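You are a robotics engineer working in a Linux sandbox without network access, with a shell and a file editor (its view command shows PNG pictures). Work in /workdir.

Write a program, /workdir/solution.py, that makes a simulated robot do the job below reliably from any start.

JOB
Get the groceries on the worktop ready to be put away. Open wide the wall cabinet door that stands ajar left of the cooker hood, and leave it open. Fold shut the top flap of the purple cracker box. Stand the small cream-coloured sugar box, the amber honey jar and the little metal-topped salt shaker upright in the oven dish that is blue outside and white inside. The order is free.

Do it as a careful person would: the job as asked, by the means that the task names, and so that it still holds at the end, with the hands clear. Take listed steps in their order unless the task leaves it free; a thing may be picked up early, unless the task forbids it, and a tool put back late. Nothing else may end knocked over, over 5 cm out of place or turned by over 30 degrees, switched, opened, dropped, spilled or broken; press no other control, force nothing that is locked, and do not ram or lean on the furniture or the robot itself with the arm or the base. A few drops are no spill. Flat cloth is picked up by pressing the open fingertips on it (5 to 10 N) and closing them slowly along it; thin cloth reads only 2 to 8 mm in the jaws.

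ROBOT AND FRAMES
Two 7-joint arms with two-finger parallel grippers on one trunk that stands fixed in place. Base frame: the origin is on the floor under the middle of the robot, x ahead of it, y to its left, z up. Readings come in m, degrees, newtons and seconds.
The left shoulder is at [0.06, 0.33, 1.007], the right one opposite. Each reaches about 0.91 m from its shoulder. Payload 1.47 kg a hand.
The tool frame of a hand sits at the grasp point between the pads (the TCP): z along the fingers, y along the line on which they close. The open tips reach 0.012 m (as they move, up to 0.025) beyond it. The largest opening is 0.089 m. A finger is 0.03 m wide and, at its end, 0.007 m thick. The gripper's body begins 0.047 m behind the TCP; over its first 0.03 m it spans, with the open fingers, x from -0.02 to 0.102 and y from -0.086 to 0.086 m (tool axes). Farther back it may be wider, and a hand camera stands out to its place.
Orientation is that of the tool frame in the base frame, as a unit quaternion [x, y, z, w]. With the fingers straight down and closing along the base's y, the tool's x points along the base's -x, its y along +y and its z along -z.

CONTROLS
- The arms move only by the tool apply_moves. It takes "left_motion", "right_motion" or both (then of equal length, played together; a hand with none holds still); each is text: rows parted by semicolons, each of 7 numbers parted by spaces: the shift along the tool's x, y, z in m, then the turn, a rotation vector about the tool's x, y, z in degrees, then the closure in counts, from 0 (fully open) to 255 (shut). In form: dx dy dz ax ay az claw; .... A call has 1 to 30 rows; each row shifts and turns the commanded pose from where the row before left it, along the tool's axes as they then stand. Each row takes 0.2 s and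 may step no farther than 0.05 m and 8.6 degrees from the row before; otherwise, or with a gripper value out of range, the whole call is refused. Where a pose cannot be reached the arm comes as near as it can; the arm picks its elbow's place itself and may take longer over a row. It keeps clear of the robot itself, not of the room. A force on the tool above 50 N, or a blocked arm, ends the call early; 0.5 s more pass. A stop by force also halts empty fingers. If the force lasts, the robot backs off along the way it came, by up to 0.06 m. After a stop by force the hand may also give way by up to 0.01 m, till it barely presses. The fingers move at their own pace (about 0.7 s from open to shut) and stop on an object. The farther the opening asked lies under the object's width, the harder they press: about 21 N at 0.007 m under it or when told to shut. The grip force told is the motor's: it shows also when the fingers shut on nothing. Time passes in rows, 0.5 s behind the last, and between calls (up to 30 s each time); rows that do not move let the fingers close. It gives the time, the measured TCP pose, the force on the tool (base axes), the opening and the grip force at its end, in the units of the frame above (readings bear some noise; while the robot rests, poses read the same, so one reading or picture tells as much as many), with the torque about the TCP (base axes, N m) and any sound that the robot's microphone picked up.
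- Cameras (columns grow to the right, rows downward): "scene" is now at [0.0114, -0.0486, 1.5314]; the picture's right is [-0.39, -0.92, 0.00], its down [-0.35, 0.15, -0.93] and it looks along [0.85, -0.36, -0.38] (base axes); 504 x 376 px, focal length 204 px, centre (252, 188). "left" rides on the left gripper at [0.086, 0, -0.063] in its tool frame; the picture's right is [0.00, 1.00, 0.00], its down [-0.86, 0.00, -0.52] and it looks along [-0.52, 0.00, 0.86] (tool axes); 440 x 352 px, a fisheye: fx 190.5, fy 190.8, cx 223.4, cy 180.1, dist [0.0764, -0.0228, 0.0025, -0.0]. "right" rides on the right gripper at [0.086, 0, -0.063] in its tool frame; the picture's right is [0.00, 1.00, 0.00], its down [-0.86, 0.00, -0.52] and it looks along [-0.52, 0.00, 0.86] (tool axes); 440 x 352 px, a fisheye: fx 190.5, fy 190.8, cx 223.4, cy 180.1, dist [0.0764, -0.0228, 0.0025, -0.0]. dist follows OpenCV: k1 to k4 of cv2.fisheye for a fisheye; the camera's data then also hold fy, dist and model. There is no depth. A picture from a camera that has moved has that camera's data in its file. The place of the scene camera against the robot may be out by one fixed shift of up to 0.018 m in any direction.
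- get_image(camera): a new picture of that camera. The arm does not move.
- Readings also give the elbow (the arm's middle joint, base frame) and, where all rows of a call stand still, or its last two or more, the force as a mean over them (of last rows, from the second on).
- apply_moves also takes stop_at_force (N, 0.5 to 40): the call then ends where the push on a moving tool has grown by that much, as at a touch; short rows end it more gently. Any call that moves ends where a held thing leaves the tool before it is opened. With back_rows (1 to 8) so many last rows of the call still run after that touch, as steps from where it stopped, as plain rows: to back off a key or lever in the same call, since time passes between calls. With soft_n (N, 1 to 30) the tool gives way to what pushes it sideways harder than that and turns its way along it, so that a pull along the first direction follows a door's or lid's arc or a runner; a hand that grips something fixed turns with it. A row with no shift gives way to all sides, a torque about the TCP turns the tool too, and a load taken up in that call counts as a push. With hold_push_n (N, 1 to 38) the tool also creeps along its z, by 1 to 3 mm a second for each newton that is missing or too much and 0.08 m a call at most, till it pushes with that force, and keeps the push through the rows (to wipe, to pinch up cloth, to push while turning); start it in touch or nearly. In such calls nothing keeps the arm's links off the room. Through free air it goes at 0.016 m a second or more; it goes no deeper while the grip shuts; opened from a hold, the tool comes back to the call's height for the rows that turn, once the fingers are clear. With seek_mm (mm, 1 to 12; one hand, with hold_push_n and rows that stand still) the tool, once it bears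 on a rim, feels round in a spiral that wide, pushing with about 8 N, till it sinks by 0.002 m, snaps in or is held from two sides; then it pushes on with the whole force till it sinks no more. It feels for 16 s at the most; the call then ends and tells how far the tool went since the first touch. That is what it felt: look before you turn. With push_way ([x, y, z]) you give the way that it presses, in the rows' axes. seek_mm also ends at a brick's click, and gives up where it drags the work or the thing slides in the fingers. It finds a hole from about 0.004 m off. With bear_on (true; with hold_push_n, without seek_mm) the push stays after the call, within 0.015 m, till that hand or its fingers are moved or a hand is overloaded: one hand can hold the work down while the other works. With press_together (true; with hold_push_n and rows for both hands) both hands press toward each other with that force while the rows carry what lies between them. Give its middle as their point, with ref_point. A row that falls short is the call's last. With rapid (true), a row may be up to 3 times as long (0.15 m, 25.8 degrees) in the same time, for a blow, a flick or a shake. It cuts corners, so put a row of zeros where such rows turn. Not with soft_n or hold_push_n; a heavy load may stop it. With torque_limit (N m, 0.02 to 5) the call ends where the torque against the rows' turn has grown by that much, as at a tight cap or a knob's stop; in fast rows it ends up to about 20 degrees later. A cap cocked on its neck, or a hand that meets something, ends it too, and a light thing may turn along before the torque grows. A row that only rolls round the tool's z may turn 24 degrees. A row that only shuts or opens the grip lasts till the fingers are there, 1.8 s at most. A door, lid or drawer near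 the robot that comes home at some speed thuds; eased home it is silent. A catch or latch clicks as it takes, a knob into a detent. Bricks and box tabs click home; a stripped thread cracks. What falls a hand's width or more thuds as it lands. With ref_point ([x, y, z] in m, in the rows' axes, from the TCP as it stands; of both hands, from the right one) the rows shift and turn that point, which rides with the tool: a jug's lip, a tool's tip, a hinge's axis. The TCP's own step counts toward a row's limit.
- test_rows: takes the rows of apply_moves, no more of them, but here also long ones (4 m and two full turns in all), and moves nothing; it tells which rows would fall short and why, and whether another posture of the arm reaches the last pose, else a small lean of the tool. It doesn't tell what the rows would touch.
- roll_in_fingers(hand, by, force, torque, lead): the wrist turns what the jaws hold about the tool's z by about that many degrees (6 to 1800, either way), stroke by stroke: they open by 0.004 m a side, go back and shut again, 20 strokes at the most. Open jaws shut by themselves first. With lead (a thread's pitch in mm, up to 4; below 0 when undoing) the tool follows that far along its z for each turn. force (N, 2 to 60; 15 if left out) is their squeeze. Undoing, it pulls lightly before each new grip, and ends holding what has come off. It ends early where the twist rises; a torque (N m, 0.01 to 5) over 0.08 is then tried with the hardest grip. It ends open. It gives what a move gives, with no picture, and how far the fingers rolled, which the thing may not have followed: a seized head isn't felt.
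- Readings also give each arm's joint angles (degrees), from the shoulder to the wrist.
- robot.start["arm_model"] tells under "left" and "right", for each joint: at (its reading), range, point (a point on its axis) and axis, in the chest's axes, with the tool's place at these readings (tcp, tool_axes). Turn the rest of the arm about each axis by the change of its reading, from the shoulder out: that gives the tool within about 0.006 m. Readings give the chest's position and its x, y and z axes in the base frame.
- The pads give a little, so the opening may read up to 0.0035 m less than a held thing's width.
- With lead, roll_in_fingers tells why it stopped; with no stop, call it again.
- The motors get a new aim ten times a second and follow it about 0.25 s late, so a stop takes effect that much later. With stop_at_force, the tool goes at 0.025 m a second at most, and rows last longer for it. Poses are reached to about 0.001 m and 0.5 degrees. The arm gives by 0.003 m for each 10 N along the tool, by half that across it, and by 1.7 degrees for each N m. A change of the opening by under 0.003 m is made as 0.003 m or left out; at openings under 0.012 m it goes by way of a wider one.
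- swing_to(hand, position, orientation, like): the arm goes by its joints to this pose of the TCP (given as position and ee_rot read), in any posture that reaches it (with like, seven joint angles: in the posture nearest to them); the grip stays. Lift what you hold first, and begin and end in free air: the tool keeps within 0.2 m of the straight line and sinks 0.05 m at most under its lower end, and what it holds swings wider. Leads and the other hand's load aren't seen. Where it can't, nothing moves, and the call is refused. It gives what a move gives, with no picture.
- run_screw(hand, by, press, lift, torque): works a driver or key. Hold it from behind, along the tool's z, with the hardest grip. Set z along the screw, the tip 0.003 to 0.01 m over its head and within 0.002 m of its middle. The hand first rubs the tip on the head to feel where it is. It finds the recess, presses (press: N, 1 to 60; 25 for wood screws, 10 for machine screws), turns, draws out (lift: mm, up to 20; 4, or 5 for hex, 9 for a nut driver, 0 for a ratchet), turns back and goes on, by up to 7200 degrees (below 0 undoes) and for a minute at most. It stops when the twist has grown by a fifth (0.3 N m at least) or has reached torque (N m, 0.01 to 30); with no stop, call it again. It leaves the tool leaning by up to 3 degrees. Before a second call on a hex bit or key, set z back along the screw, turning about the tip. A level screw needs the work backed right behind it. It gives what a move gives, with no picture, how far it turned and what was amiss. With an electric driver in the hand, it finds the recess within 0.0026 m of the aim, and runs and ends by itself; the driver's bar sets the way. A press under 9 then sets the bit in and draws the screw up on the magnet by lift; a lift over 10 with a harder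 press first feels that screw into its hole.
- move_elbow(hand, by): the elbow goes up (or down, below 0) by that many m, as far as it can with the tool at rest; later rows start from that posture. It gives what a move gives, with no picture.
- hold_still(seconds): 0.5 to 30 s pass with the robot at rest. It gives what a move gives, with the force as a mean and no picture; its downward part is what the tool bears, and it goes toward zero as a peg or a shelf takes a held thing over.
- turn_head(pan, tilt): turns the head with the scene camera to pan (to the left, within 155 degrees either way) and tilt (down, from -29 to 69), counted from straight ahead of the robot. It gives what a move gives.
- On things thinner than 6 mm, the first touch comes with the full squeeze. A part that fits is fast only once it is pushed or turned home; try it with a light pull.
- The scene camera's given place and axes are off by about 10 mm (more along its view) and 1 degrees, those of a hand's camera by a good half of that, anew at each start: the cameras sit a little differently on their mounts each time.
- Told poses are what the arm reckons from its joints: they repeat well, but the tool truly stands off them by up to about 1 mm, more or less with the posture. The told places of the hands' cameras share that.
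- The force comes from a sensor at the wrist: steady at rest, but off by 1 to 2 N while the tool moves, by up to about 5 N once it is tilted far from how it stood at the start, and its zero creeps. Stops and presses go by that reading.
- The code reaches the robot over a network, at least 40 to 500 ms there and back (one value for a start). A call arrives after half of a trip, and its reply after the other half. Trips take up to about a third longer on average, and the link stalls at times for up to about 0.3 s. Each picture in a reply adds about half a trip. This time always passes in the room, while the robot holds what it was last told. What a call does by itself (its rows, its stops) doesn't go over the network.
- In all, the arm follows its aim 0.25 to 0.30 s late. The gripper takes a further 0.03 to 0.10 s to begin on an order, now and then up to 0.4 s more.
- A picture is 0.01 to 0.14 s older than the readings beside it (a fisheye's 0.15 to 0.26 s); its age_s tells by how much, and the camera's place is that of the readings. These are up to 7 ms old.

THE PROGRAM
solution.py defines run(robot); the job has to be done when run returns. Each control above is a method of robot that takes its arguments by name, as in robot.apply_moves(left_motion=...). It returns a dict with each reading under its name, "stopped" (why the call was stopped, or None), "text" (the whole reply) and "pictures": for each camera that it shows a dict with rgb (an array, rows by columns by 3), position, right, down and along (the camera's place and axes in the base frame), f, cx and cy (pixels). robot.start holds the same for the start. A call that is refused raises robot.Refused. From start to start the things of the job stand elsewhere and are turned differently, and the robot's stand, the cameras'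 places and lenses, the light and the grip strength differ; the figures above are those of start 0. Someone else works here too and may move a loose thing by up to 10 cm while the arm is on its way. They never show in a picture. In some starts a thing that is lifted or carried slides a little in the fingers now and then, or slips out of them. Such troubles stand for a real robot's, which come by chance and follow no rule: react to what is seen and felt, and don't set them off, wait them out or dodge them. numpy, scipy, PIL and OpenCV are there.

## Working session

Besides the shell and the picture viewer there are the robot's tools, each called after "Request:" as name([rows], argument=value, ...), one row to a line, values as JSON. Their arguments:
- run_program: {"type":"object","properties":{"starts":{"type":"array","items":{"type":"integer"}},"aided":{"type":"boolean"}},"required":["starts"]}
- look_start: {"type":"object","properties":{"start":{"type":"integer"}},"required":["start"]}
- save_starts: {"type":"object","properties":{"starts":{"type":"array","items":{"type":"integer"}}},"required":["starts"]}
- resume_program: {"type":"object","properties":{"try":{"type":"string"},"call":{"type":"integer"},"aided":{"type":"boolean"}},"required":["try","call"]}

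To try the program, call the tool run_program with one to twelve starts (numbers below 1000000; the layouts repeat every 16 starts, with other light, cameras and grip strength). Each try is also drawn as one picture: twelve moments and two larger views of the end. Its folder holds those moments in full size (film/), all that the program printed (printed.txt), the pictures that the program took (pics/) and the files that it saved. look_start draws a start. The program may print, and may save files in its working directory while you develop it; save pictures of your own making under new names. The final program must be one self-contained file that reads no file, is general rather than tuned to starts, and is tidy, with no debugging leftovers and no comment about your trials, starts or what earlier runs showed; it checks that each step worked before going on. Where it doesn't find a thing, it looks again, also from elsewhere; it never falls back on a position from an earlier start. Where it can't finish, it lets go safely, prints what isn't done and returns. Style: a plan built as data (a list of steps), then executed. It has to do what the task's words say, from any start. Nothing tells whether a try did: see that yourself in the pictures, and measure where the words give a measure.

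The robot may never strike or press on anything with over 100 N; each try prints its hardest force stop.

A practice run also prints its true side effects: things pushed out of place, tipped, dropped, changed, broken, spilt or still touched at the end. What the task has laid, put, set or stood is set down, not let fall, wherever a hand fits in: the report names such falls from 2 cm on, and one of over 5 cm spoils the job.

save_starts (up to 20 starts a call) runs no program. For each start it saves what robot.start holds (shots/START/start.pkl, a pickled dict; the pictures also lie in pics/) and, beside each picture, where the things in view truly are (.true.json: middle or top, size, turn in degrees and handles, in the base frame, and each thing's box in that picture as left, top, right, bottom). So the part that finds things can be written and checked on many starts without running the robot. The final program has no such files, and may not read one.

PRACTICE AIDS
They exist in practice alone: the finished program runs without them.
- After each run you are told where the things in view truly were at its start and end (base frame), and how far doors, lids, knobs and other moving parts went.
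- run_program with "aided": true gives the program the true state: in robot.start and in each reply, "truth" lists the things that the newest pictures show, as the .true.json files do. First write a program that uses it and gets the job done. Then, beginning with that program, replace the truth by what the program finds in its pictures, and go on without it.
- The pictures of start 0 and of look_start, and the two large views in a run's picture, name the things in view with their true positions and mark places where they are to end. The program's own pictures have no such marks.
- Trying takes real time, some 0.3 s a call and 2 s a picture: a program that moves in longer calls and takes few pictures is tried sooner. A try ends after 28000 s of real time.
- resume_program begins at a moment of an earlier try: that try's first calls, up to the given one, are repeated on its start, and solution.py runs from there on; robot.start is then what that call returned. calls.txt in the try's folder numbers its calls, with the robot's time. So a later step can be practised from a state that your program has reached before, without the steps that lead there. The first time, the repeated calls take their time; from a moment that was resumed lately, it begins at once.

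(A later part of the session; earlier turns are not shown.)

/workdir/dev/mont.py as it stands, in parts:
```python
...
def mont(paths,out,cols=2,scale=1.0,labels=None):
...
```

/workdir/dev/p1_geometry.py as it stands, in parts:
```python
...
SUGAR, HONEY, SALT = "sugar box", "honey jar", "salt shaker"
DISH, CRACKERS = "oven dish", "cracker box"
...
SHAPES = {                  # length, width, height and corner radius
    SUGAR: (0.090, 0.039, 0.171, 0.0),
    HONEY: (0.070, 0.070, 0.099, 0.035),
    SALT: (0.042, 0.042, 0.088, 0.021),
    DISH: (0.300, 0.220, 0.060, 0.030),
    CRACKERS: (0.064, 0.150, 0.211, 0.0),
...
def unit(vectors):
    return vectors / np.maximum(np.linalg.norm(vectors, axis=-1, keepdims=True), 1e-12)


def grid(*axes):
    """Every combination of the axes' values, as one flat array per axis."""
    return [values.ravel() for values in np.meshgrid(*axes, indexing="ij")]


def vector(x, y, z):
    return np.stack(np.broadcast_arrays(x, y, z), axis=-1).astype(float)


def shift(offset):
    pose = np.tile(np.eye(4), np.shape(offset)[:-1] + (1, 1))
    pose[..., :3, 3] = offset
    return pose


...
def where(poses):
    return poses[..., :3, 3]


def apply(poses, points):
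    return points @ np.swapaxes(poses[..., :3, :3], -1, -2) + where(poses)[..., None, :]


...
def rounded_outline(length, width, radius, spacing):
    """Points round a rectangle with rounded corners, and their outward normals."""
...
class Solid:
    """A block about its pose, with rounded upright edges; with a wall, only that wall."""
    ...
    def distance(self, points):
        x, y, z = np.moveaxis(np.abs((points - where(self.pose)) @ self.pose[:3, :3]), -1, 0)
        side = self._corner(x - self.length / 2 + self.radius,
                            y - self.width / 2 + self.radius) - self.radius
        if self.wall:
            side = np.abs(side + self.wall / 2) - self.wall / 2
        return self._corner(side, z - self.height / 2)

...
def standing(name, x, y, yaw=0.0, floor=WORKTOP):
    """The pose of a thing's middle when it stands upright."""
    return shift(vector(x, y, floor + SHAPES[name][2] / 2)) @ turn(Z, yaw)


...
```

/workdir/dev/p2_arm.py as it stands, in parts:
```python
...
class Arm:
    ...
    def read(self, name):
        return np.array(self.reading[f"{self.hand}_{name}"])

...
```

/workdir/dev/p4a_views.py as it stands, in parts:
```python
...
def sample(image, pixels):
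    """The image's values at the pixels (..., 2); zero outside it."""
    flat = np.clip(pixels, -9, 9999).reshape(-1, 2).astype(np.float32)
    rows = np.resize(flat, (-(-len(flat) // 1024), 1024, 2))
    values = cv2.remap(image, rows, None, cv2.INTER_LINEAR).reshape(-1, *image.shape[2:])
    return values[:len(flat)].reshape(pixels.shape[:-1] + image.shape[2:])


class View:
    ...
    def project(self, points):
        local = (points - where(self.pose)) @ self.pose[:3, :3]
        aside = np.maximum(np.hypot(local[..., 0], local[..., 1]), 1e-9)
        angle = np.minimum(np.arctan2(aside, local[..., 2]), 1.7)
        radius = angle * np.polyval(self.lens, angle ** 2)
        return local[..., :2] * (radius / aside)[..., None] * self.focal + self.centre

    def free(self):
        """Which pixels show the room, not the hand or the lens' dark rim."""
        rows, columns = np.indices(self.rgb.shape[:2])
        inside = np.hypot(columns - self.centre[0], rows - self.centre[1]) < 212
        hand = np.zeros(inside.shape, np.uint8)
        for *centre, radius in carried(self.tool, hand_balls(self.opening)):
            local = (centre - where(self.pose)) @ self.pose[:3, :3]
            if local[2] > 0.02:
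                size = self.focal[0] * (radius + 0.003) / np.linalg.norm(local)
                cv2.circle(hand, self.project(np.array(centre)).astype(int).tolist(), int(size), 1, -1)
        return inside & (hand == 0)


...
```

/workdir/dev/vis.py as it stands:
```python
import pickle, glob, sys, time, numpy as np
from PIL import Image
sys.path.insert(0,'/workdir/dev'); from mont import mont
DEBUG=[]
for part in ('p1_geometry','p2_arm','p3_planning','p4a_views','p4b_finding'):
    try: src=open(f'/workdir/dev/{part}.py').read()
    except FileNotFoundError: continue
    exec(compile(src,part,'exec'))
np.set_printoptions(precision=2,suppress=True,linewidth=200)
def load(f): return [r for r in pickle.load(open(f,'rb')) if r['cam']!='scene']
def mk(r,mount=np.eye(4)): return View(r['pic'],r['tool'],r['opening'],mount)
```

```bash
cd /workdir; export OMP_NUM_THREADS=1 OPENBLAS_NUM_THREADS=1
cat > /tmp/c.py <<'EOF'
exec(open('/workdir/dev/vis.py').read())
M=pickle.load(open('/workdir/dev/mounts.pkl','rb'))
def tpose(t): return standing(t['name'],*t['centre'][:2],t['yaw']+(90 if t['name']==CRACKERS else 0),t['foot_top_z'][0])
tiles={}
for name in (HONEY,SALT,SUGAR,CRACKERS):
    L,W,H,r=SHAPES[name]; sp=0.0012
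    ring,nrm=rounded_outline(L,W,max(r,0.0005),sp); zs=np.arange(H/2,-H/2,-sp)
    P=ring[None]+zs[:,None,None]*Z; N=np.broadcast_to(nrm,P.shape)
    acc=[]
    for f in sorted(glob.glob('/workdir/runs/00[89]*/record.pkl')):
        for rec in load(f):
            t=[t for t in rec['truth'] if t['name']==name]
            if not t or t[0]['tilt']>2 or rec['tag'].split()[0] in('at','grip','lift','over','door'): continue
            v=mk(rec,M[f,rec['cam']]); T=tpose(t[0]); p=apply(T,P.reshape(-1,3)); n=N.reshape(-1,3)@T[:3,:3].T
            d=where(v.pose)-p; c=(unit(d)*n).sum(1); px=v.project(p)
            w=np.clip(c-0.25,0,1)**2/np.linalg.norm(d,axis=1)**3*(sample(np.float32(v.free()),px)==1)
            acc.append((w,sample(v.rgb,px)))
    w=np.array([a[0] for a in acc]); c=np.array([a[1] for a in acc])
    im=(w[...,None]*c).sum(0)/(w.sum(0)[:,None]+1e-6)
    tiles[name]=Image.fromarray(np.uint8(im.reshape(P.shape))).resize((P.shape[1]*2,P.shape[0]*2))
out=Image.new('RGB',(1500,720))
out.paste(tiles[HONEY],(0,0)); out.paste(tiles[SALT],(0,190)); out.paste(tiles[SUGAR],(380,0)); out.paste(tiles[CRACKERS],(0,360))
f='/workdir/runs/009_start7/record.pkl'; R=load(f)
for i,tag in enumerate(('pre salt shaker','flap')):
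    rec=[r for r in R if r['tag']==tag][0]; v=mk(rec,M[f,rec['cam']]); im=v.rgb.copy(); im[~v.free()]=im[~v.free()]*0.6+[0,60,60]
    out.paste(Image.fromarray(np.uint8(im)),(900,i*360))
out.save('/workdir/dev/m1.png')
EOF
python3 /tmp/c.py
```

```text
(no output)
```

View /workdir/dev/m1.png

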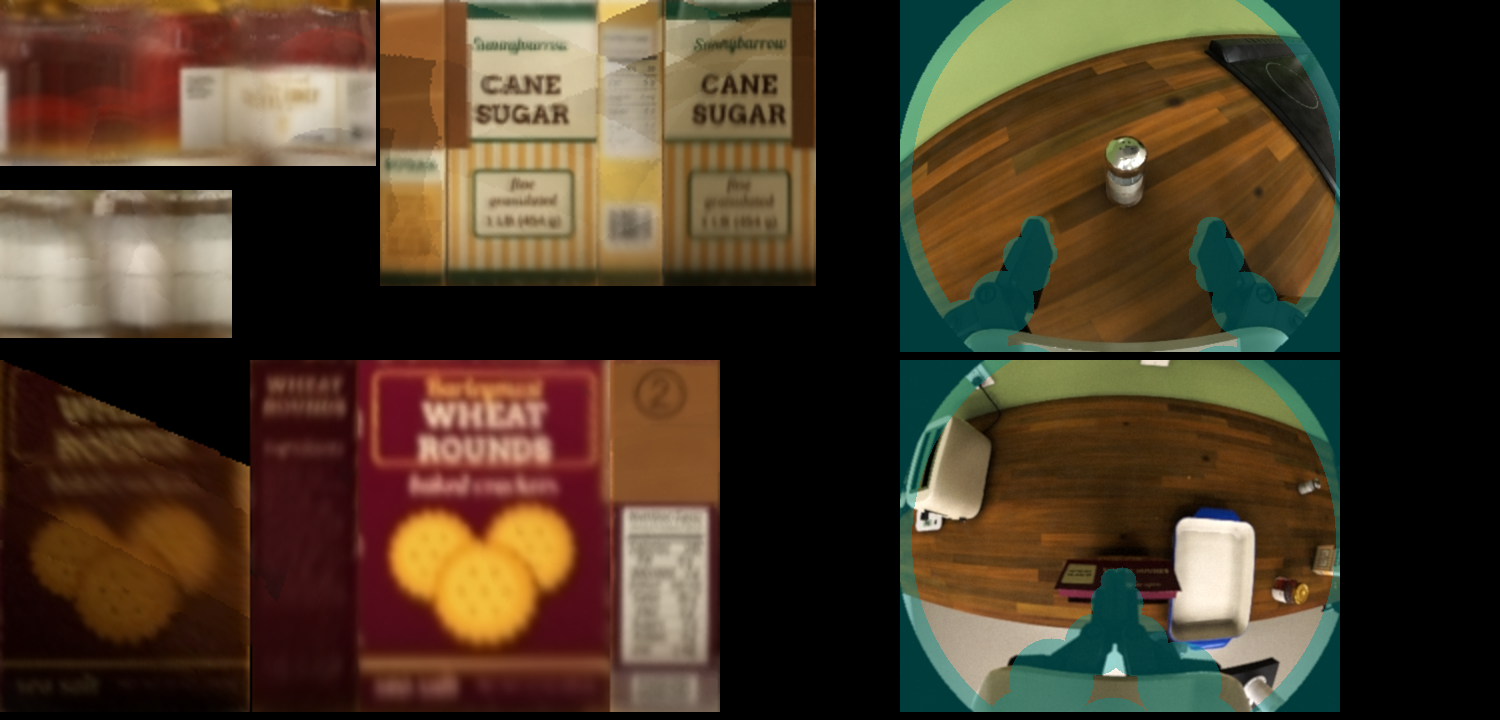

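```bash
cd /workdir; export OMP_NUM_THREADS=1 OPENBLAS_NUM_THREADS=1
python3 - <<'EOF'
p='/workdir/dev/p4a_views.py'; s=open(p).read()
s=s.replace('''        inside = np.hypot(columns - self.centre[0], rows - self.centre[1]) < 212
''','''        palm = self.project(apply(self.tool, np.array([[0.024, 0, -0.047]])))[0, 1]
        inside = (np.hypot(columns - self.centre[0], rows - self.centre[1]) < 212) & (rows < palm)
''')
open(p,'w').write(s)
EOF
cat > /tmp/c.py <<'EOF'
exec(open('/workdir/dev/vis.py').read())
M=pickle.load(open('/workdir/dev/mounts.pkl','rb'))
def tpose(t): return standing(t['name'],*t['centre'][:2],t['yaw']+(90 if t['name']==CRACKERS else 0),t['foot_top_z'][0])
def rect(o,u,v,n):
    a,b=grid(np.linspace(0,1,8),np.linspace(0,1,8)); return np.array(o)+a[:,None]*np.array(u)+b[:,None]*np.array(v), np.tile(n,(64,1))
def cyl(r,z0,z1,a0=0,a1=360):
    a,z=grid(np.radians(np.linspace(a0,a1,24)),np.linspace(z0,z1,4)); n=vector(np.cos(a),np.sin(a),0); return r*n+z[:,None]*Z,n
def disc(r,z):
    a,q=grid(np.linspace(0,6.28,12),np.sqrt(np.linspace(.05,1,5))*r); return vector(q*np.cos(a),q*np.sin(a),z),np.tile(Z,(60,1))
PA={'dish floor':(DISH,rect([-.13,-.09,.03],[.26,0,0],[0,.18,0],Z)),'dish handle':(DISH,rect([.156,-.04,.056],[.012,0,0],[0,.08,0],Z)),'dish side':(DISH,rect([-.1,-.108,.012],[.2,0,0],[0,0,.035],-Y)),
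 'lid':(HONEY,disc(.027,.099)),'honey':(HONEY,cyl(.035,.02,.075,15,150)),'label':(HONEY,cyl(.035,.015,.052,190,345)),
 'cap':(SALT,disc(.014,.086)),'salt':(SALT,cyl(.019,.012,.055)),
 'sugar top':(SUGAR,rect([-.04,-.016,.171],[.08,0,0],[0,.032,0],Z)),'sugar upper':(SUGAR,rect([-.028,.0195,.09],[.066,0,0],[0,0,.068],Y)),'sugar lower':(SUGAR,rect([-.04,.0195,.015],[.08,0,0],[0,0,.068],Y)),
 'sugar +x':(SUGAR,rect([.045,-.015,.015],[0,.03,0],[0,0,.15],X)),'sugar -x':(SUGAR,rect([-.045,-.015,.015],[0,.03,0],[0,0,.15],-X)),
 'crackers':(CRACKERS,rect([-.032,-.07,.01],[0,.14,0],[0,0,.19],-X)),'wood':(None,rect([.5,-.65,.915],[.38,0,0],[0,1.1,0],Z))}
D={k:[] for k in PA}
for f in sorted(glob.glob('/workdir/runs/00[89]*/record.pkl')):
    for rec in load(f):
        if rec['tag'].split()[0] not in('survey','home','pre','near','flap','start'): continue
        v=mk(rec,M[f,rec['cam']]); free=np.float32(v.free()); T={t['name']:tpose(t) for t in rec['truth'] if t['name'] in SHAPES and t['tilt']<3}
        L=np.log(v.rgb+8); w=(L[...,0]-L[...,1]>.25)&(L[...,1]-L[...,2]>.25)&(free>0); wood=np.median(L[w],0)
        for k,(name,(P,N)) in PA.items():
            if name and name not in T: continue
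            F=shift(-Z*0) if name is None else T[name]@shift(-Z*SHAPES[name][2]/2)
            p=apply(F,P); n=N@F[:3,:3].T; d=where(v.pose)-p; ok=((unit(d)*n).sum(1)>.35)&(np.linalg.norm(d,axis=1)<.65)
            px=v.project(p); ok&=sample(free,px)==1
            ray=p[:,None]+d[:,None]*np.linspace(0,1,50)[:,None]
            for o in T:
                if o!=name and not(o==DISH and name==DISH): ok&=Solid(T[o],*SHAPES[o]).distance(ray).min(1)>.004
            if ok.any(): D[k].append(np.column_stack([sample(L,px[ok]),np.tile(wood,(ok.sum(),1)),np.full(ok.sum(),int(f.split('start')[1].split('/')[0]))]))
D={k:np.vstack(v) for k,v in D.items()}; pickle.dump(D,open('/tmp/D.pkl','wb'))
A=np.array([[1,-1,0],[0,1,-1],[1/3,1/3,1/3]]).T
import cv2
tiles=[]
for k,d in D.items():
    raw=d[:,:3]@A; rel=(d[:,:3]-d[:,3:6])@A
    ms=lambda F:np.array([np.median(F[d[:,6]==s],0) for s in np.unique(d[:,6])]).std(0)
    print('%-12s'%k,len(d),'raw',np.median(raw,0),raw.std(0),ms(raw),'rel',np.median(rel,0),rel.std(0),ms(rel))
    im=np.full((250,320,3),235,np.uint8); i=np.random.permutation(len(d))[:3000]
    for g in np.arange(-1,2,.5): cv2.line(im,(int(130+g*100),0),(int(130+g*100),250),(200,200,255) if g else (0,0,255)); cv2.line(im,(0,int(150-g*75)),(320,int(150-g*75)),(200,200,255) if g else (0,0,255))
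    for a,c in zip(raw[i],np.exp(d[i,:3])-8): cv2.circle(im,(int(130+a[0]*100),int(150-a[1]*75)),1,(c*0.85).tolist(),-1)
    tiles.append(Image.fromarray(im))
mont(tiles,'/workdir/dev/m1.png',5,1,list(D))
EOF
python3 /tmp/c.py
```

```text
dish floor   7952 raw [0.04 0.11 5.32] [0.21 0.27 0.56] [0.02 0.03 0.08] rel [-0.44 -0.79  1.27] [0.21 0.27 0.57] [0.02 0.02 0.07]
dish handle  8590 raw [-0.81 -0.86  4.21] [0.22 0.12 0.21] [0.09 0.04 0.08] rel [-1.3  -1.76  0.12] [0.22 0.12 0.21] [0.09 0.03 0.1 ]
dish side    3505 raw [-0.08 -0.4   3.4 ] [0.4  0.48 0.33] [0.14 0.14 0.27] rel [-0.55 -1.3  -0.72] [0.4  0.48 0.33] [0.12 0.1  0.22]
lid          8122 raw [0.36 1.21 4.39] [0.08 0.28 0.37] [0.04 0.06 0.13] rel [-0.12  0.31  0.29] [0.08 0.28 0.37] [0.02 0.02 0.12]
honey        1236 raw [0.61 0.27 3.98] [0.2  0.18 0.38] [0.09 0.09 0.26] rel [ 0.11 -0.62  0.  ] [0.2  0.18 0.33] [0.1  0.09 0.23]
label        1052 raw [0.11 0.21 5.15] [0.08 0.1  0.45] [0.06 0.09 0.36] rel [-0.36 -0.69  1.19] [0.07 0.09 0.4 ] [0.05 0.08 0.35]
cap          7134 raw [0.09 0.4  4.59] [0.11 0.24 0.45] [0.04 0.1  0.14] rel [-0.4  -0.5   0.47] [0.1  0.24 0.43] [0.01 0.1  0.1 ]
salt         2071 raw [0.06 0.11 5.21] [0.05 0.07 0.26] [0.02 0.04 0.09] rel [-0.43 -0.78  1.11] [0.05 0.07 0.24] [0.01 0.02 0.05]
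sugar top    5239 raw [0.   0.08 5.5 ] [0.04 0.06 0.18] [0.01 0.03 0.05] rel [-0.47 -0.82  1.33] [0.05 0.06 0.19] [0.03 0.03 0.08]
sugar upper  1238 raw [0.08 0.21 5.16] [0.15 0.18 0.4 ] [0.03 0.07 0.16] rel [-0.4  -0.68  1.  ] [0.15 0.17 0.42] [0.04 0.06 0.22]
sugar lower  947 raw [0.12 0.32 5.13] [0.09 0.17 0.27] [0.04 0.08 0.15] rel [-0.35 -0.58  1.  ] [0.1  0.17 0.31] [0.05 0.07 0.21]
sugar +x     1305 raw [0.39 0.69 4.67] [0.15 0.21 0.46] [0.05 0.12 0.49] rel [-0.09 -0.22  0.53] [0.15 0.21 0.44] [0.06 0.12 0.48]
sugar -x     506 raw [0.   0.11 5.48] [0.09 0.28 0.31] [0.08 0.25 0.51] rel [-0.41 -0.73  1.24] [0.08 0.27 0.25] [0.05 0.2  0.46]
crackers     1385 raw [0.89 0.13 4.2 ] [0.46 0.54 0.55] [0.1  0.04 0.2 ] rel [ 0.4  -0.77  0.19] [0.46 0.54 0.54] [0.09 0.03 0.17]
wood         4662 raw [0.48 0.91 4.06] [0.12 0.22 0.34] [0.04 0.06 0.09] rel [-0.01  0.   -0.04] [0.11 0.21 0.31] [0.01 0.02 0.04]
```

View /workdir/dev/m1.png

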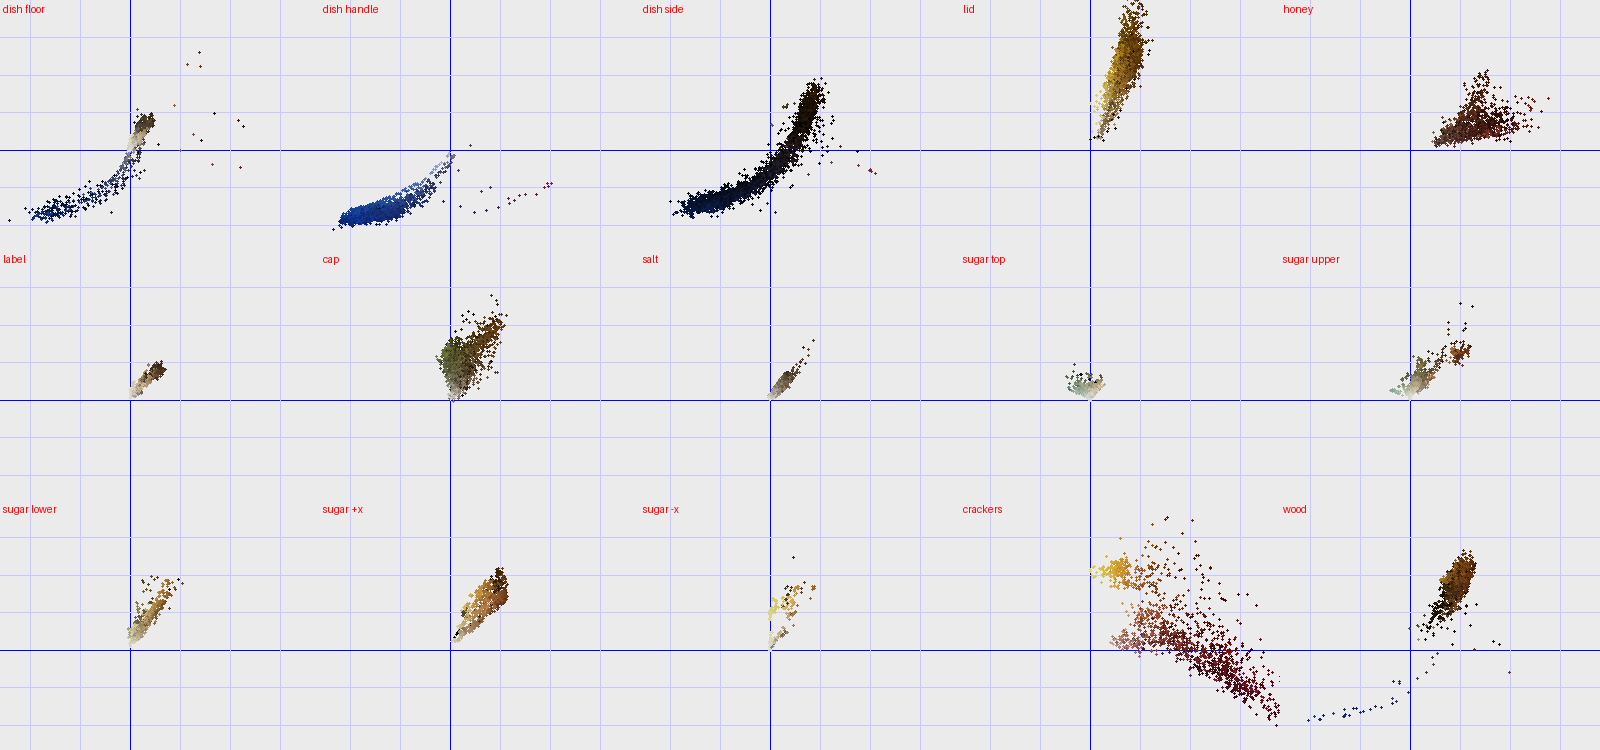

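```bash
cd /workdir/dev; wc -l *.py; cat p1_geometry.py p2_arm.py
```

```text
   48 base.py
   18 e1.py
   42 e2.py
   20 e3.py
   27 e4.py
   41 exp_common.py
   67 fake.py
   14 mont.py
  236 p1_geometry.py
  160 p2_arm.py
  250 p3_planning.py
  107 p4a_views.py
  167 p5_steps_aided.py
   18 t1.py
   11 t2.py
   27 t3.py
   17 t4.py
   19 tab.py
   11 vis.py
 1300 total
"""Gets the groceries on the worktop ready to be put away.

The hand cameras survey the kitchen, a list of steps is drawn up from what they
find, and each step is carried out, checked and, if need be, tried again.

Lengths are in metres and angles in degrees (the joints' in radians). A pose is a
4 x 4 matrix in the base frame; most functions also take stacks of poses.
"""
import itertools
from dataclasses import dataclass, field, replace

import cv2
import numpy as np
from scipy.optimize import least_squares
from scipy.spatial.transform import Rotation

# ------------------------------------------------------------------ dimensions

WORKTOP = 0.915             # height of the worktop
CABINET_BOTTOM = 1.467      # height of the wall cabinets' underside
CABINET_DEPTH = 0.335
DOOR_WIDTH, DOOR_THICKNESS, DOOR_STOP = 0.375, 0.019, 100
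DISH_FLOOR = WORKTOP + 0.006
DISH_ROOM = np.array([0.128, 0.088])    # half sizes of the dish's flat floor
FULL_OPENING = 0.089

SUGAR, HONEY, SALT = "sugar box", "honey jar", "salt shaker"
DISH, CRACKERS = "oven dish", "cracker box"
GROCERIES = (SALT, HONEY, SUGAR)
SHAPES = {                  # length, width, height and corner radius
    SUGAR: (0.090, 0.039, 0.171, 0.0),
    HONEY: (0.070, 0.070, 0.099, 0.035),
    SALT: (0.042, 0.042, 0.088, 0.021),
    DISH: (0.300, 0.220, 0.060, 0.030),
    CRACKERS: (0.064, 0.150, 0.211, 0.0),
}


class Setback(Exception):
    """A step did not go as planned; it may be tried again."""


# -------------------------------------------------------------------- geometry

X, Y, Z = np.eye(3)


def unit(vectors):
    return vectors / np.maximum(np.linalg.norm(vectors, axis=-1, keepdims=True), 1e-12)


def grid(*axes):
    """Every combination of the axes' values, as one flat array per axis."""
    return [values.ravel() for values in np.meshgrid(*axes, indexing="ij")]


def vector(x, y, z):
    return np.stack(np.broadcast_arrays(x, y, z), axis=-1).astype(float)


def shift(offset):
    pose = np.tile(np.eye(4), np.shape(offset)[:-1] + (1, 1))
    pose[..., :3, 3] = offset
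    return pose


def turn(axis, degrees=1.0):
    """A turn about the axis, by the given degrees times the axis' length."""
    rotvec = np.radians(degrees)[..., None] * axis
    pose = shift(np.zeros(rotvec.shape))
    matrices = Rotation.from_rotvec(rotvec.reshape(-1, 3)).as_matrix()
    pose[..., :3, :3] = matrices.reshape(rotvec.shape + (3,))
    return pose


def turn_of(poses):
    """The rotation vectors of the poses, in degrees."""
    rotations = Rotation.from_matrix(poses[..., :3, :3].reshape(-1, 3, 3))
    return np.degrees(rotations.as_rotvec()).reshape(poses.shape[:-2] + (3,))


def where(poses):
    return poses[..., :3, 3]


def apply(poses, points):
    return points @ np.swapaxes(poses[..., :3, :3], -1, -2) + where(poses)[..., None, :]


def heading_of(vectors):
    return np.degrees(np.arctan2(vectors[..., 1], vectors[..., 0]))


def about(point, degrees):
    """A turn about the upright line through the point."""
    return shift(point) @ turn(Z, degrees) @ shift(-point)


def hand_heading(tools):
    return heading_of(np.cross(Z, tools[..., :3, 1]))


def tool_pose(position, heading, tilt):
    """Fingers tilted from straight down towards the heading, the camera above them."""
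    return shift(position) @ turn(Z, heading) @ turn(-Y, tilt) @ turn(X, 180)


def between(start, end, share):
    """The pose that lies that share of the straight way from the start to the end."""
    return (shift((where(end) - where(start)) * share) @ start
            @ turn(turn_of(np.linalg.inv(start) @ end) * share))


def leg(start, end, stride, twist):
    """Poses along the straight way to the end, at most a stride and a twist apart."""
    step = np.linalg.inv(start) @ end
    count = int(np.ceil(max(np.linalg.norm(where(step), axis=-1).max() / stride,
                            np.linalg.norm(turn_of(step), axis=-1).max() / twist, 1)))
    return [between(start, end, (index + 1) / count) for index in range(count)]


def rounded_outline(length, width, radius, spacing):
    """Points round a rectangle with rounded corners, and their outward normals."""
    points, normals = [], []
    for quarter, (along, across) in enumerate([(length, width), (width, length)] * 2):
        straight = across - 2 * radius
        offsets = (np.arange(n := int(np.ceil(straight / spacing))) + 0.5) / max(n, 1) - 0.5
        angles = (np.arange(m := int(np.ceil(1.6 * radius / spacing))) + 0.5) / max(m, 1)
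        arc = vector(np.cos(angles * np.pi / 2), np.sin(angles * np.pi / 2), 0)
        corner = np.array([along / 2 - radius, straight / 2, 0])
        quadrant = turn(Z, 90 * quarter)
        points.append(apply(quadrant, np.vstack([vector(along / 2, offsets * straight, 0),
                                                 corner + radius * arc])))
        normals.append(apply(quadrant, np.vstack([np.tile(X, (n, 1)), arc])))
    return np.vstack(points), np.vstack(normals)


@dataclass
class Solid:
    """A block about its pose, with rounded upright edges; with a wall, only that wall."""
    pose: np.ndarray
    length: float
    width: float
    height: float
    radius: float = 0.0
    wall: float = 0.0

    @classmethod
    def block(cls, frame, low, high):
        return cls(frame @ shift(np.add(low, high) / 2), *np.subtract(high, low))

    @property
    def top(self):
        return self.pose[2, 3] + np.abs(self.pose[2, :3]) @ [self.length, self.width, self.height] / 2

    def distance(self, points):
        x, y, z = np.moveaxis(np.abs((points - where(self.pose)) @ self.pose[:3, :3]), -1, 0)
        side = self._corner(x - self.length / 2 + self.radius,
                            y - self.width / 2 + self.radius) - self.radius
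        if self.wall:
            side = np.abs(side + self.wall / 2) - self.wall / 2
        return self._corner(side, z - self.height / 2)

    @staticmethod
    def _corner(a, b):
        return np.hypot(np.maximum(a, 0), np.maximum(b, 0)) + np.minimum(np.maximum(a, b), 0)


def clearance(balls, solids):
    """The least gap between balls (..., n, 4: centre and radius) and the solids."""
    gaps = [(solid.distance(balls[..., :3]) - balls[..., 3]).min(axis=-1) for solid in solids]
    return np.min(gaps, axis=0)


def carried(poses, balls):
    """Balls that ride with the poses."""
    centres = apply(poses, balls[:, :3])
    return np.concatenate([centres, np.broadcast_to(balls[:, 3:], centres[..., :1].shape)], -1)


def skin(name):
    """A thing's sides as balls of no size, in its own frame."""
    length, width, height, radius = SHAPES[name]
    ring = rounded_outline(length, width, max(radius, 0.001), 0.02)[0]
    points = np.vstack([ring + level * Z for level in np.linspace(-height / 2, height / 2, 5)])
    return np.column_stack([points, np.zeros(len(points))])


def standing(name, x, y, yaw=0.0, floor=WORKTOP):
    """The pose of a thing's middle when it stands upright."""
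    return shift(vector(x, y, floor + SHAPES[name][2] / 2)) @ turn(Z, yaw)


@dataclass
class Kitchen:
    """What is known of the room. The cabinet's frame lies at the foot of the door's
    hinge, with x into the wall and y along the front."""
    things: dict = field(default_factory=dict)
    cabinet: np.ndarray = None
    door_angle: float = 0.0
    flap_angle: float = 90.0

    def door(self, angle=None):
        return self.cabinet @ turn(Z, self.door_angle if angle is None else angle)

    def solid(self, name):
        return Solid(self.things[name], *SHAPES[name])

    def solids(self, without=()):
        """Everything that the arm has to keep off."""
        cabinet = shift([0.38, -1.0, CABINET_BOTTOM]) if self.cabinet is None else self.cabinet
        depth = 1.0 if self.cabinet is None else CABINET_DEPTH
        solids = [Solid.block(np.eye(4), (0.22, -2, 0), (2, 2, WORKTOP)),
                  Solid.block(cabinet, (depth, -2, -1), (2, 2, 1)),
                  Solid.block(cabinet, (-0.045, 0, 0), (1, 2, 1)),
                  Solid.block(cabinet, (-0.19, -0.8, 0.04), (1, -0.05, 1))]
        if self.cabinet is not None and "door" not in without:
            solids.append(Solid.block(self.door(), (-0.045, 0, 0),
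                                        (DOOR_THICKNESS, DOOR_WIDTH, 0.8)))
        for name, pose in self.things.items():
            if name in without:
                continue
            length, width, height, radius = SHAPES[name]
            if name == DISH:
                solids += [Solid(pose, length, width, height, radius, wall=0.012),
                           Solid(pose @ shift(-Z * height / 2), length, width,
                                 2 * (DISH_FLOOR - WORKTOP), radius)]
                solids += [Solid(pose @ shift([0.162 * end, 0, 0.025]), 0.026, 0.12, 0.01)
                           for end in (-1, 1)]
            elif name == CRACKERS:
                flap = length * np.sin(np.radians(min(self.flap_angle, 90)))
                solids.append(Solid(pose @ shift(Z * flap / 2), length, width, height + flap))
            else:
                solids.append(self.solid(name))
        return solids


# ------------------------------------------------------------------------ arms

# Balls that enclose the right arm with all joints at zero: the joint that moves
# them last, their place from the shoulder and their radius.
ARM_BALLS = np.array([
    (1, 0, 0, 0.14, 0.070), (2, 0.01, 0, 0.22, 0.060), (2, 0.052, 0.01, 0.293, 0.060),
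    (3, 0.052, -0.085, 0.293, 0.060), (3, 0.015, -0.075, 0.36, 0.052),
    (3, -0.025, -0.05, 0.42, 0.052), (3, -0.025, 0, 0.43, 0.050),
    (4, -0.025, 0, 0.49, 0.045), (4, -0.025, -0.05, 0.56, 0.042),
    (4, -0.025, -0.072, 0.635, 0.048), (4, -0.025, -0.01, 0.635, 0.046),
    (5, -0.03, 0.04, 0.635, 0.050), (5, -0.101, 0.01, 0.635, 0.054), (5, -0.101, 0, 0.69, 0.043)])
REACH = 0.640               # shoulder to wrist, a little short of a stretched arm
WRIST = (0.076, -0.247)     # the wrist's centre, beside and along the tool's axis


def fingertip(opening):
    """How far the fingertips stand out beyond the TCP."""
    return 0.025 - 0.013 * (opening / FULL_OPENING) ** 2.5


def hand_balls(opening):
    """Balls that enclose the gripper and its camera, in the tool frame."""
    tip, pad = fingertip(opening), opening / 2
    balls = [(0, 0, -0.15, 0.041), (0.088, 0, -0.068, 0.026), (0.058, 0, -0.1, 0.016),
             (-0.042, 0, -0.105, 0.028), (0, 0, -0.069, 0.022)]
    for side in (-1, 1):
        balls += [(0, side * 0.022, -0.112, 0.038), (0, side * 0.035, -0.069, 0.022),
                  (0, side * (0.03 + 0.8 * pad), tip - 0.066, 0.02),
                  (0, side * (pad + 0.011), tip - 0.044, 0.015)]
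        for x in (-0.01, 0, 0.01):
            balls += [(x, side * (pad + 0.003), tip - 0.005, 0.006),
                      (0.8 * x, side * (pad + 0.005), tip - 0.021, 0.008)]
    return np.array(balls)


class Arm:
    """One arm: its readings, its kinematics and its moves."""

    def __init__(self, robot, hand):
        self.robot, self.hand, self.reading, self.claw = robot, hand, robot.start, 0
        model = robot.start["arm_model"][hand]
        chest = shift(robot.start["chest position"])
        chest[:3, :3] = np.transpose(robot.start["chest axes"])
        self.points = apply(chest, np.array(model["point"]))
        self.axes = unit(np.array(model["axis"]) @ chest[:3, :3].T)
        self.rest, self.limits = np.radians(model["at"]), np.radians(model["range"]).T
        tool = shift(model["tcp"])
        tool[:3, :3] = Rotation.from_matrix(np.transpose(model["tool_axes"])).as_matrix()
        self.tool, self.shoulder = chest @ tool, self.points[0]
        upright = np.linalg.inv(self.links(np.zeros((1, 7)))[0])
        mirror = [1, 1 if hand == "right" else -1, 1]
        self.balls = [(int(link), carried(upright[int(link)] @ shift(self.shoulder),
                                          np.array([[*np.multiply(place, mirror), radius]])))
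                      for link, *place, radius in ARM_BALLS]

    def read(self, name):
        return np.array(self.reading[f"{self.hand}_{name}"])

    @property
    def pose(self):
        pose = shift(self.read("position"))
        pose[:3, :3] = Rotation.from_quat(self.read("ee_rot")).as_matrix()
        return pose

    @property
    def joints(self):
        return np.radians(self.read("joint angles"))

    @property
    def opening(self):
        return float(self.read("opening"))

    def spare_reach(self, tools):
        """How much farther the arm could stretch with its tool in these poses."""
        x, y, z = np.moveaxis(apply(np.linalg.inv(tools), self.shoulder[None])[..., 0, :], -1, 0)
        return REACH - np.hypot(np.hypot(x, y) - WRIST[0], z - WRIST[1])

    def links(self, joints):
        """How each link has moved from where it rests, for joints (n, 7)."""
        moves = turn(self.axes, np.degrees(joints - self.rest))
        moves[..., :3, 3] = self.points - np.einsum("njab,jb->nja", moves[..., :3, :3], self.points)
        for joint in range(1, 7):
            moves[:, joint] = moves[:, joint - 1] @ moves[:, joint]
        return moves

    def _follow(self, joints, goals):
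        """The least joint motion that brings the tool to nearby goals, as the arm does it."""
        for _ in range(3):
            links = self.links(joints)
            tool = links[:, 6] @ self.tool
            axes = np.einsum("njab,jb->nja", links[..., :3, :3], self.axes)
            points = np.einsum("njab,jb->nja", links[..., :3, :3], self.points) + where(links)
            jacobian = np.concatenate([np.cross(axes, where(tool)[:, None] - points), axes], -1)
            error = np.hstack([where(goals) - where(tool),
                               np.radians(turn_of(goals @ np.linalg.inv(tool)))])
            normal = np.swapaxes(jacobian, 1, 2) @ jacobian + 2e-5 * np.eye(6)
            change = (jacobian @ np.linalg.solve(normal, error[..., None]))[..., 0]
            joints = joints + change * 0.4 / np.maximum(np.abs(change).max(1, keepdims=True), 0.4)
        stretch = np.linalg.norm(points[:, 5] - self.shoulder, axis=-1)
        slack = np.minimum(joints - self.limits[0], self.limits[1] - joints).min(axis=1)
        return joints, (np.abs(error).max(axis=1) < 0.003) & (stretch < REACH) & (slack > 0.05)

    def rehearse(self, waypoints, joints=None, stride=0.025):
        """Works out the postures along straight legs through stacks of waypoints.
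        Returns them (steps, n, 7) and which of the n ways the arm can go."""
        waypoints = np.broadcast_arrays(*[pose.reshape(-1, 4, 4) for pose in waypoints])
        joints = np.broadcast_to(self.joints if joints is None else joints, (len(waypoints[0]), 7))
        postures, able = [], True
        for start, end in zip([self.links(joints)[:, 6] @ self.tool, *waypoints], waypoints):
            for goals in leg(start, end, stride, 300 * stride):
                joints, reached = self._follow(joints, goals)
                postures.append(joints)
                able = able & reached
        return np.array(postures), able

    def posture(self, goals):
        """The joints in which the arm is likely to arrive at each of the goals."""
        return self.rehearse([goals, goals, goals], stride=0.05)[0][-1]

    def gaps(self, postures, on_tool, solids):
        """The clearance of the arm, and of the balls on its tool, in each posture."""
        links = self.links(postures.reshape(-1, 7))
        balls = [carried(links[:, link], ball) for link, ball in self.balls]
        balls.append(carried(links[:, 6] @ self.tool, on_tool))
        return clearance(np.concatenate(balls, axis=1), solids).reshape(postures.shape[:-1])

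    def _send(self, rows, **options):
        text = "; ".join(" ".join(f"{value:.5f}" for value in row) + f" {self.claw}" for row in rows)
        self.reading = self.robot.apply_moves(**{f"{self.hand}_motion": text}, **options)
        return self.reading["stopped"]

    def move(self, *waypoints, stride=0.03, feel=None):
        """Goes straight through the waypoints, a stride per row. With feel, it stops
        at a push of that many newtons and tells whether there was one."""
        poses = [self.pose]
        for waypoint in waypoints:
            poses += leg(poses[-1], waypoint, stride, min(8, max(1.5, 230 * stride)))
        steps = np.linalg.inv(poses[:-1]) @ poses[1:]
        rows = np.hstack([where(steps), turn_of(steps)])
        options = {"stop_at_force": feel} if feel else {}
        for part in np.array_split(rows, -(-len(rows) // 30)):
            if stopped := self._send(part, **options):
                if feel and "force" in stopped:
                    return True
                raise Setback(f"the {self.hand} arm was stopped: {stopped}")
        if np.linalg.norm(where(self.pose) - where(poses[-1])) > 0.012:
            raise Setback(f"the {self.hand} arm fell short of its goal")
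        return False

    def relax(self):
        """Brings the elbow back up over the line from the shoulder to the hand."""
        for _ in range(3):
            if abs(self.joints[2]) > np.radians(12):
                self.reading = self.robot.move_elbow(hand=self.hand, by=0.25)

    def grip(self, opening):
        self.claw = int(np.clip(round(255 * (1 - opening / FULL_OPENING)), 0, 255))
        self._send(np.zeros((1, 6)))
```

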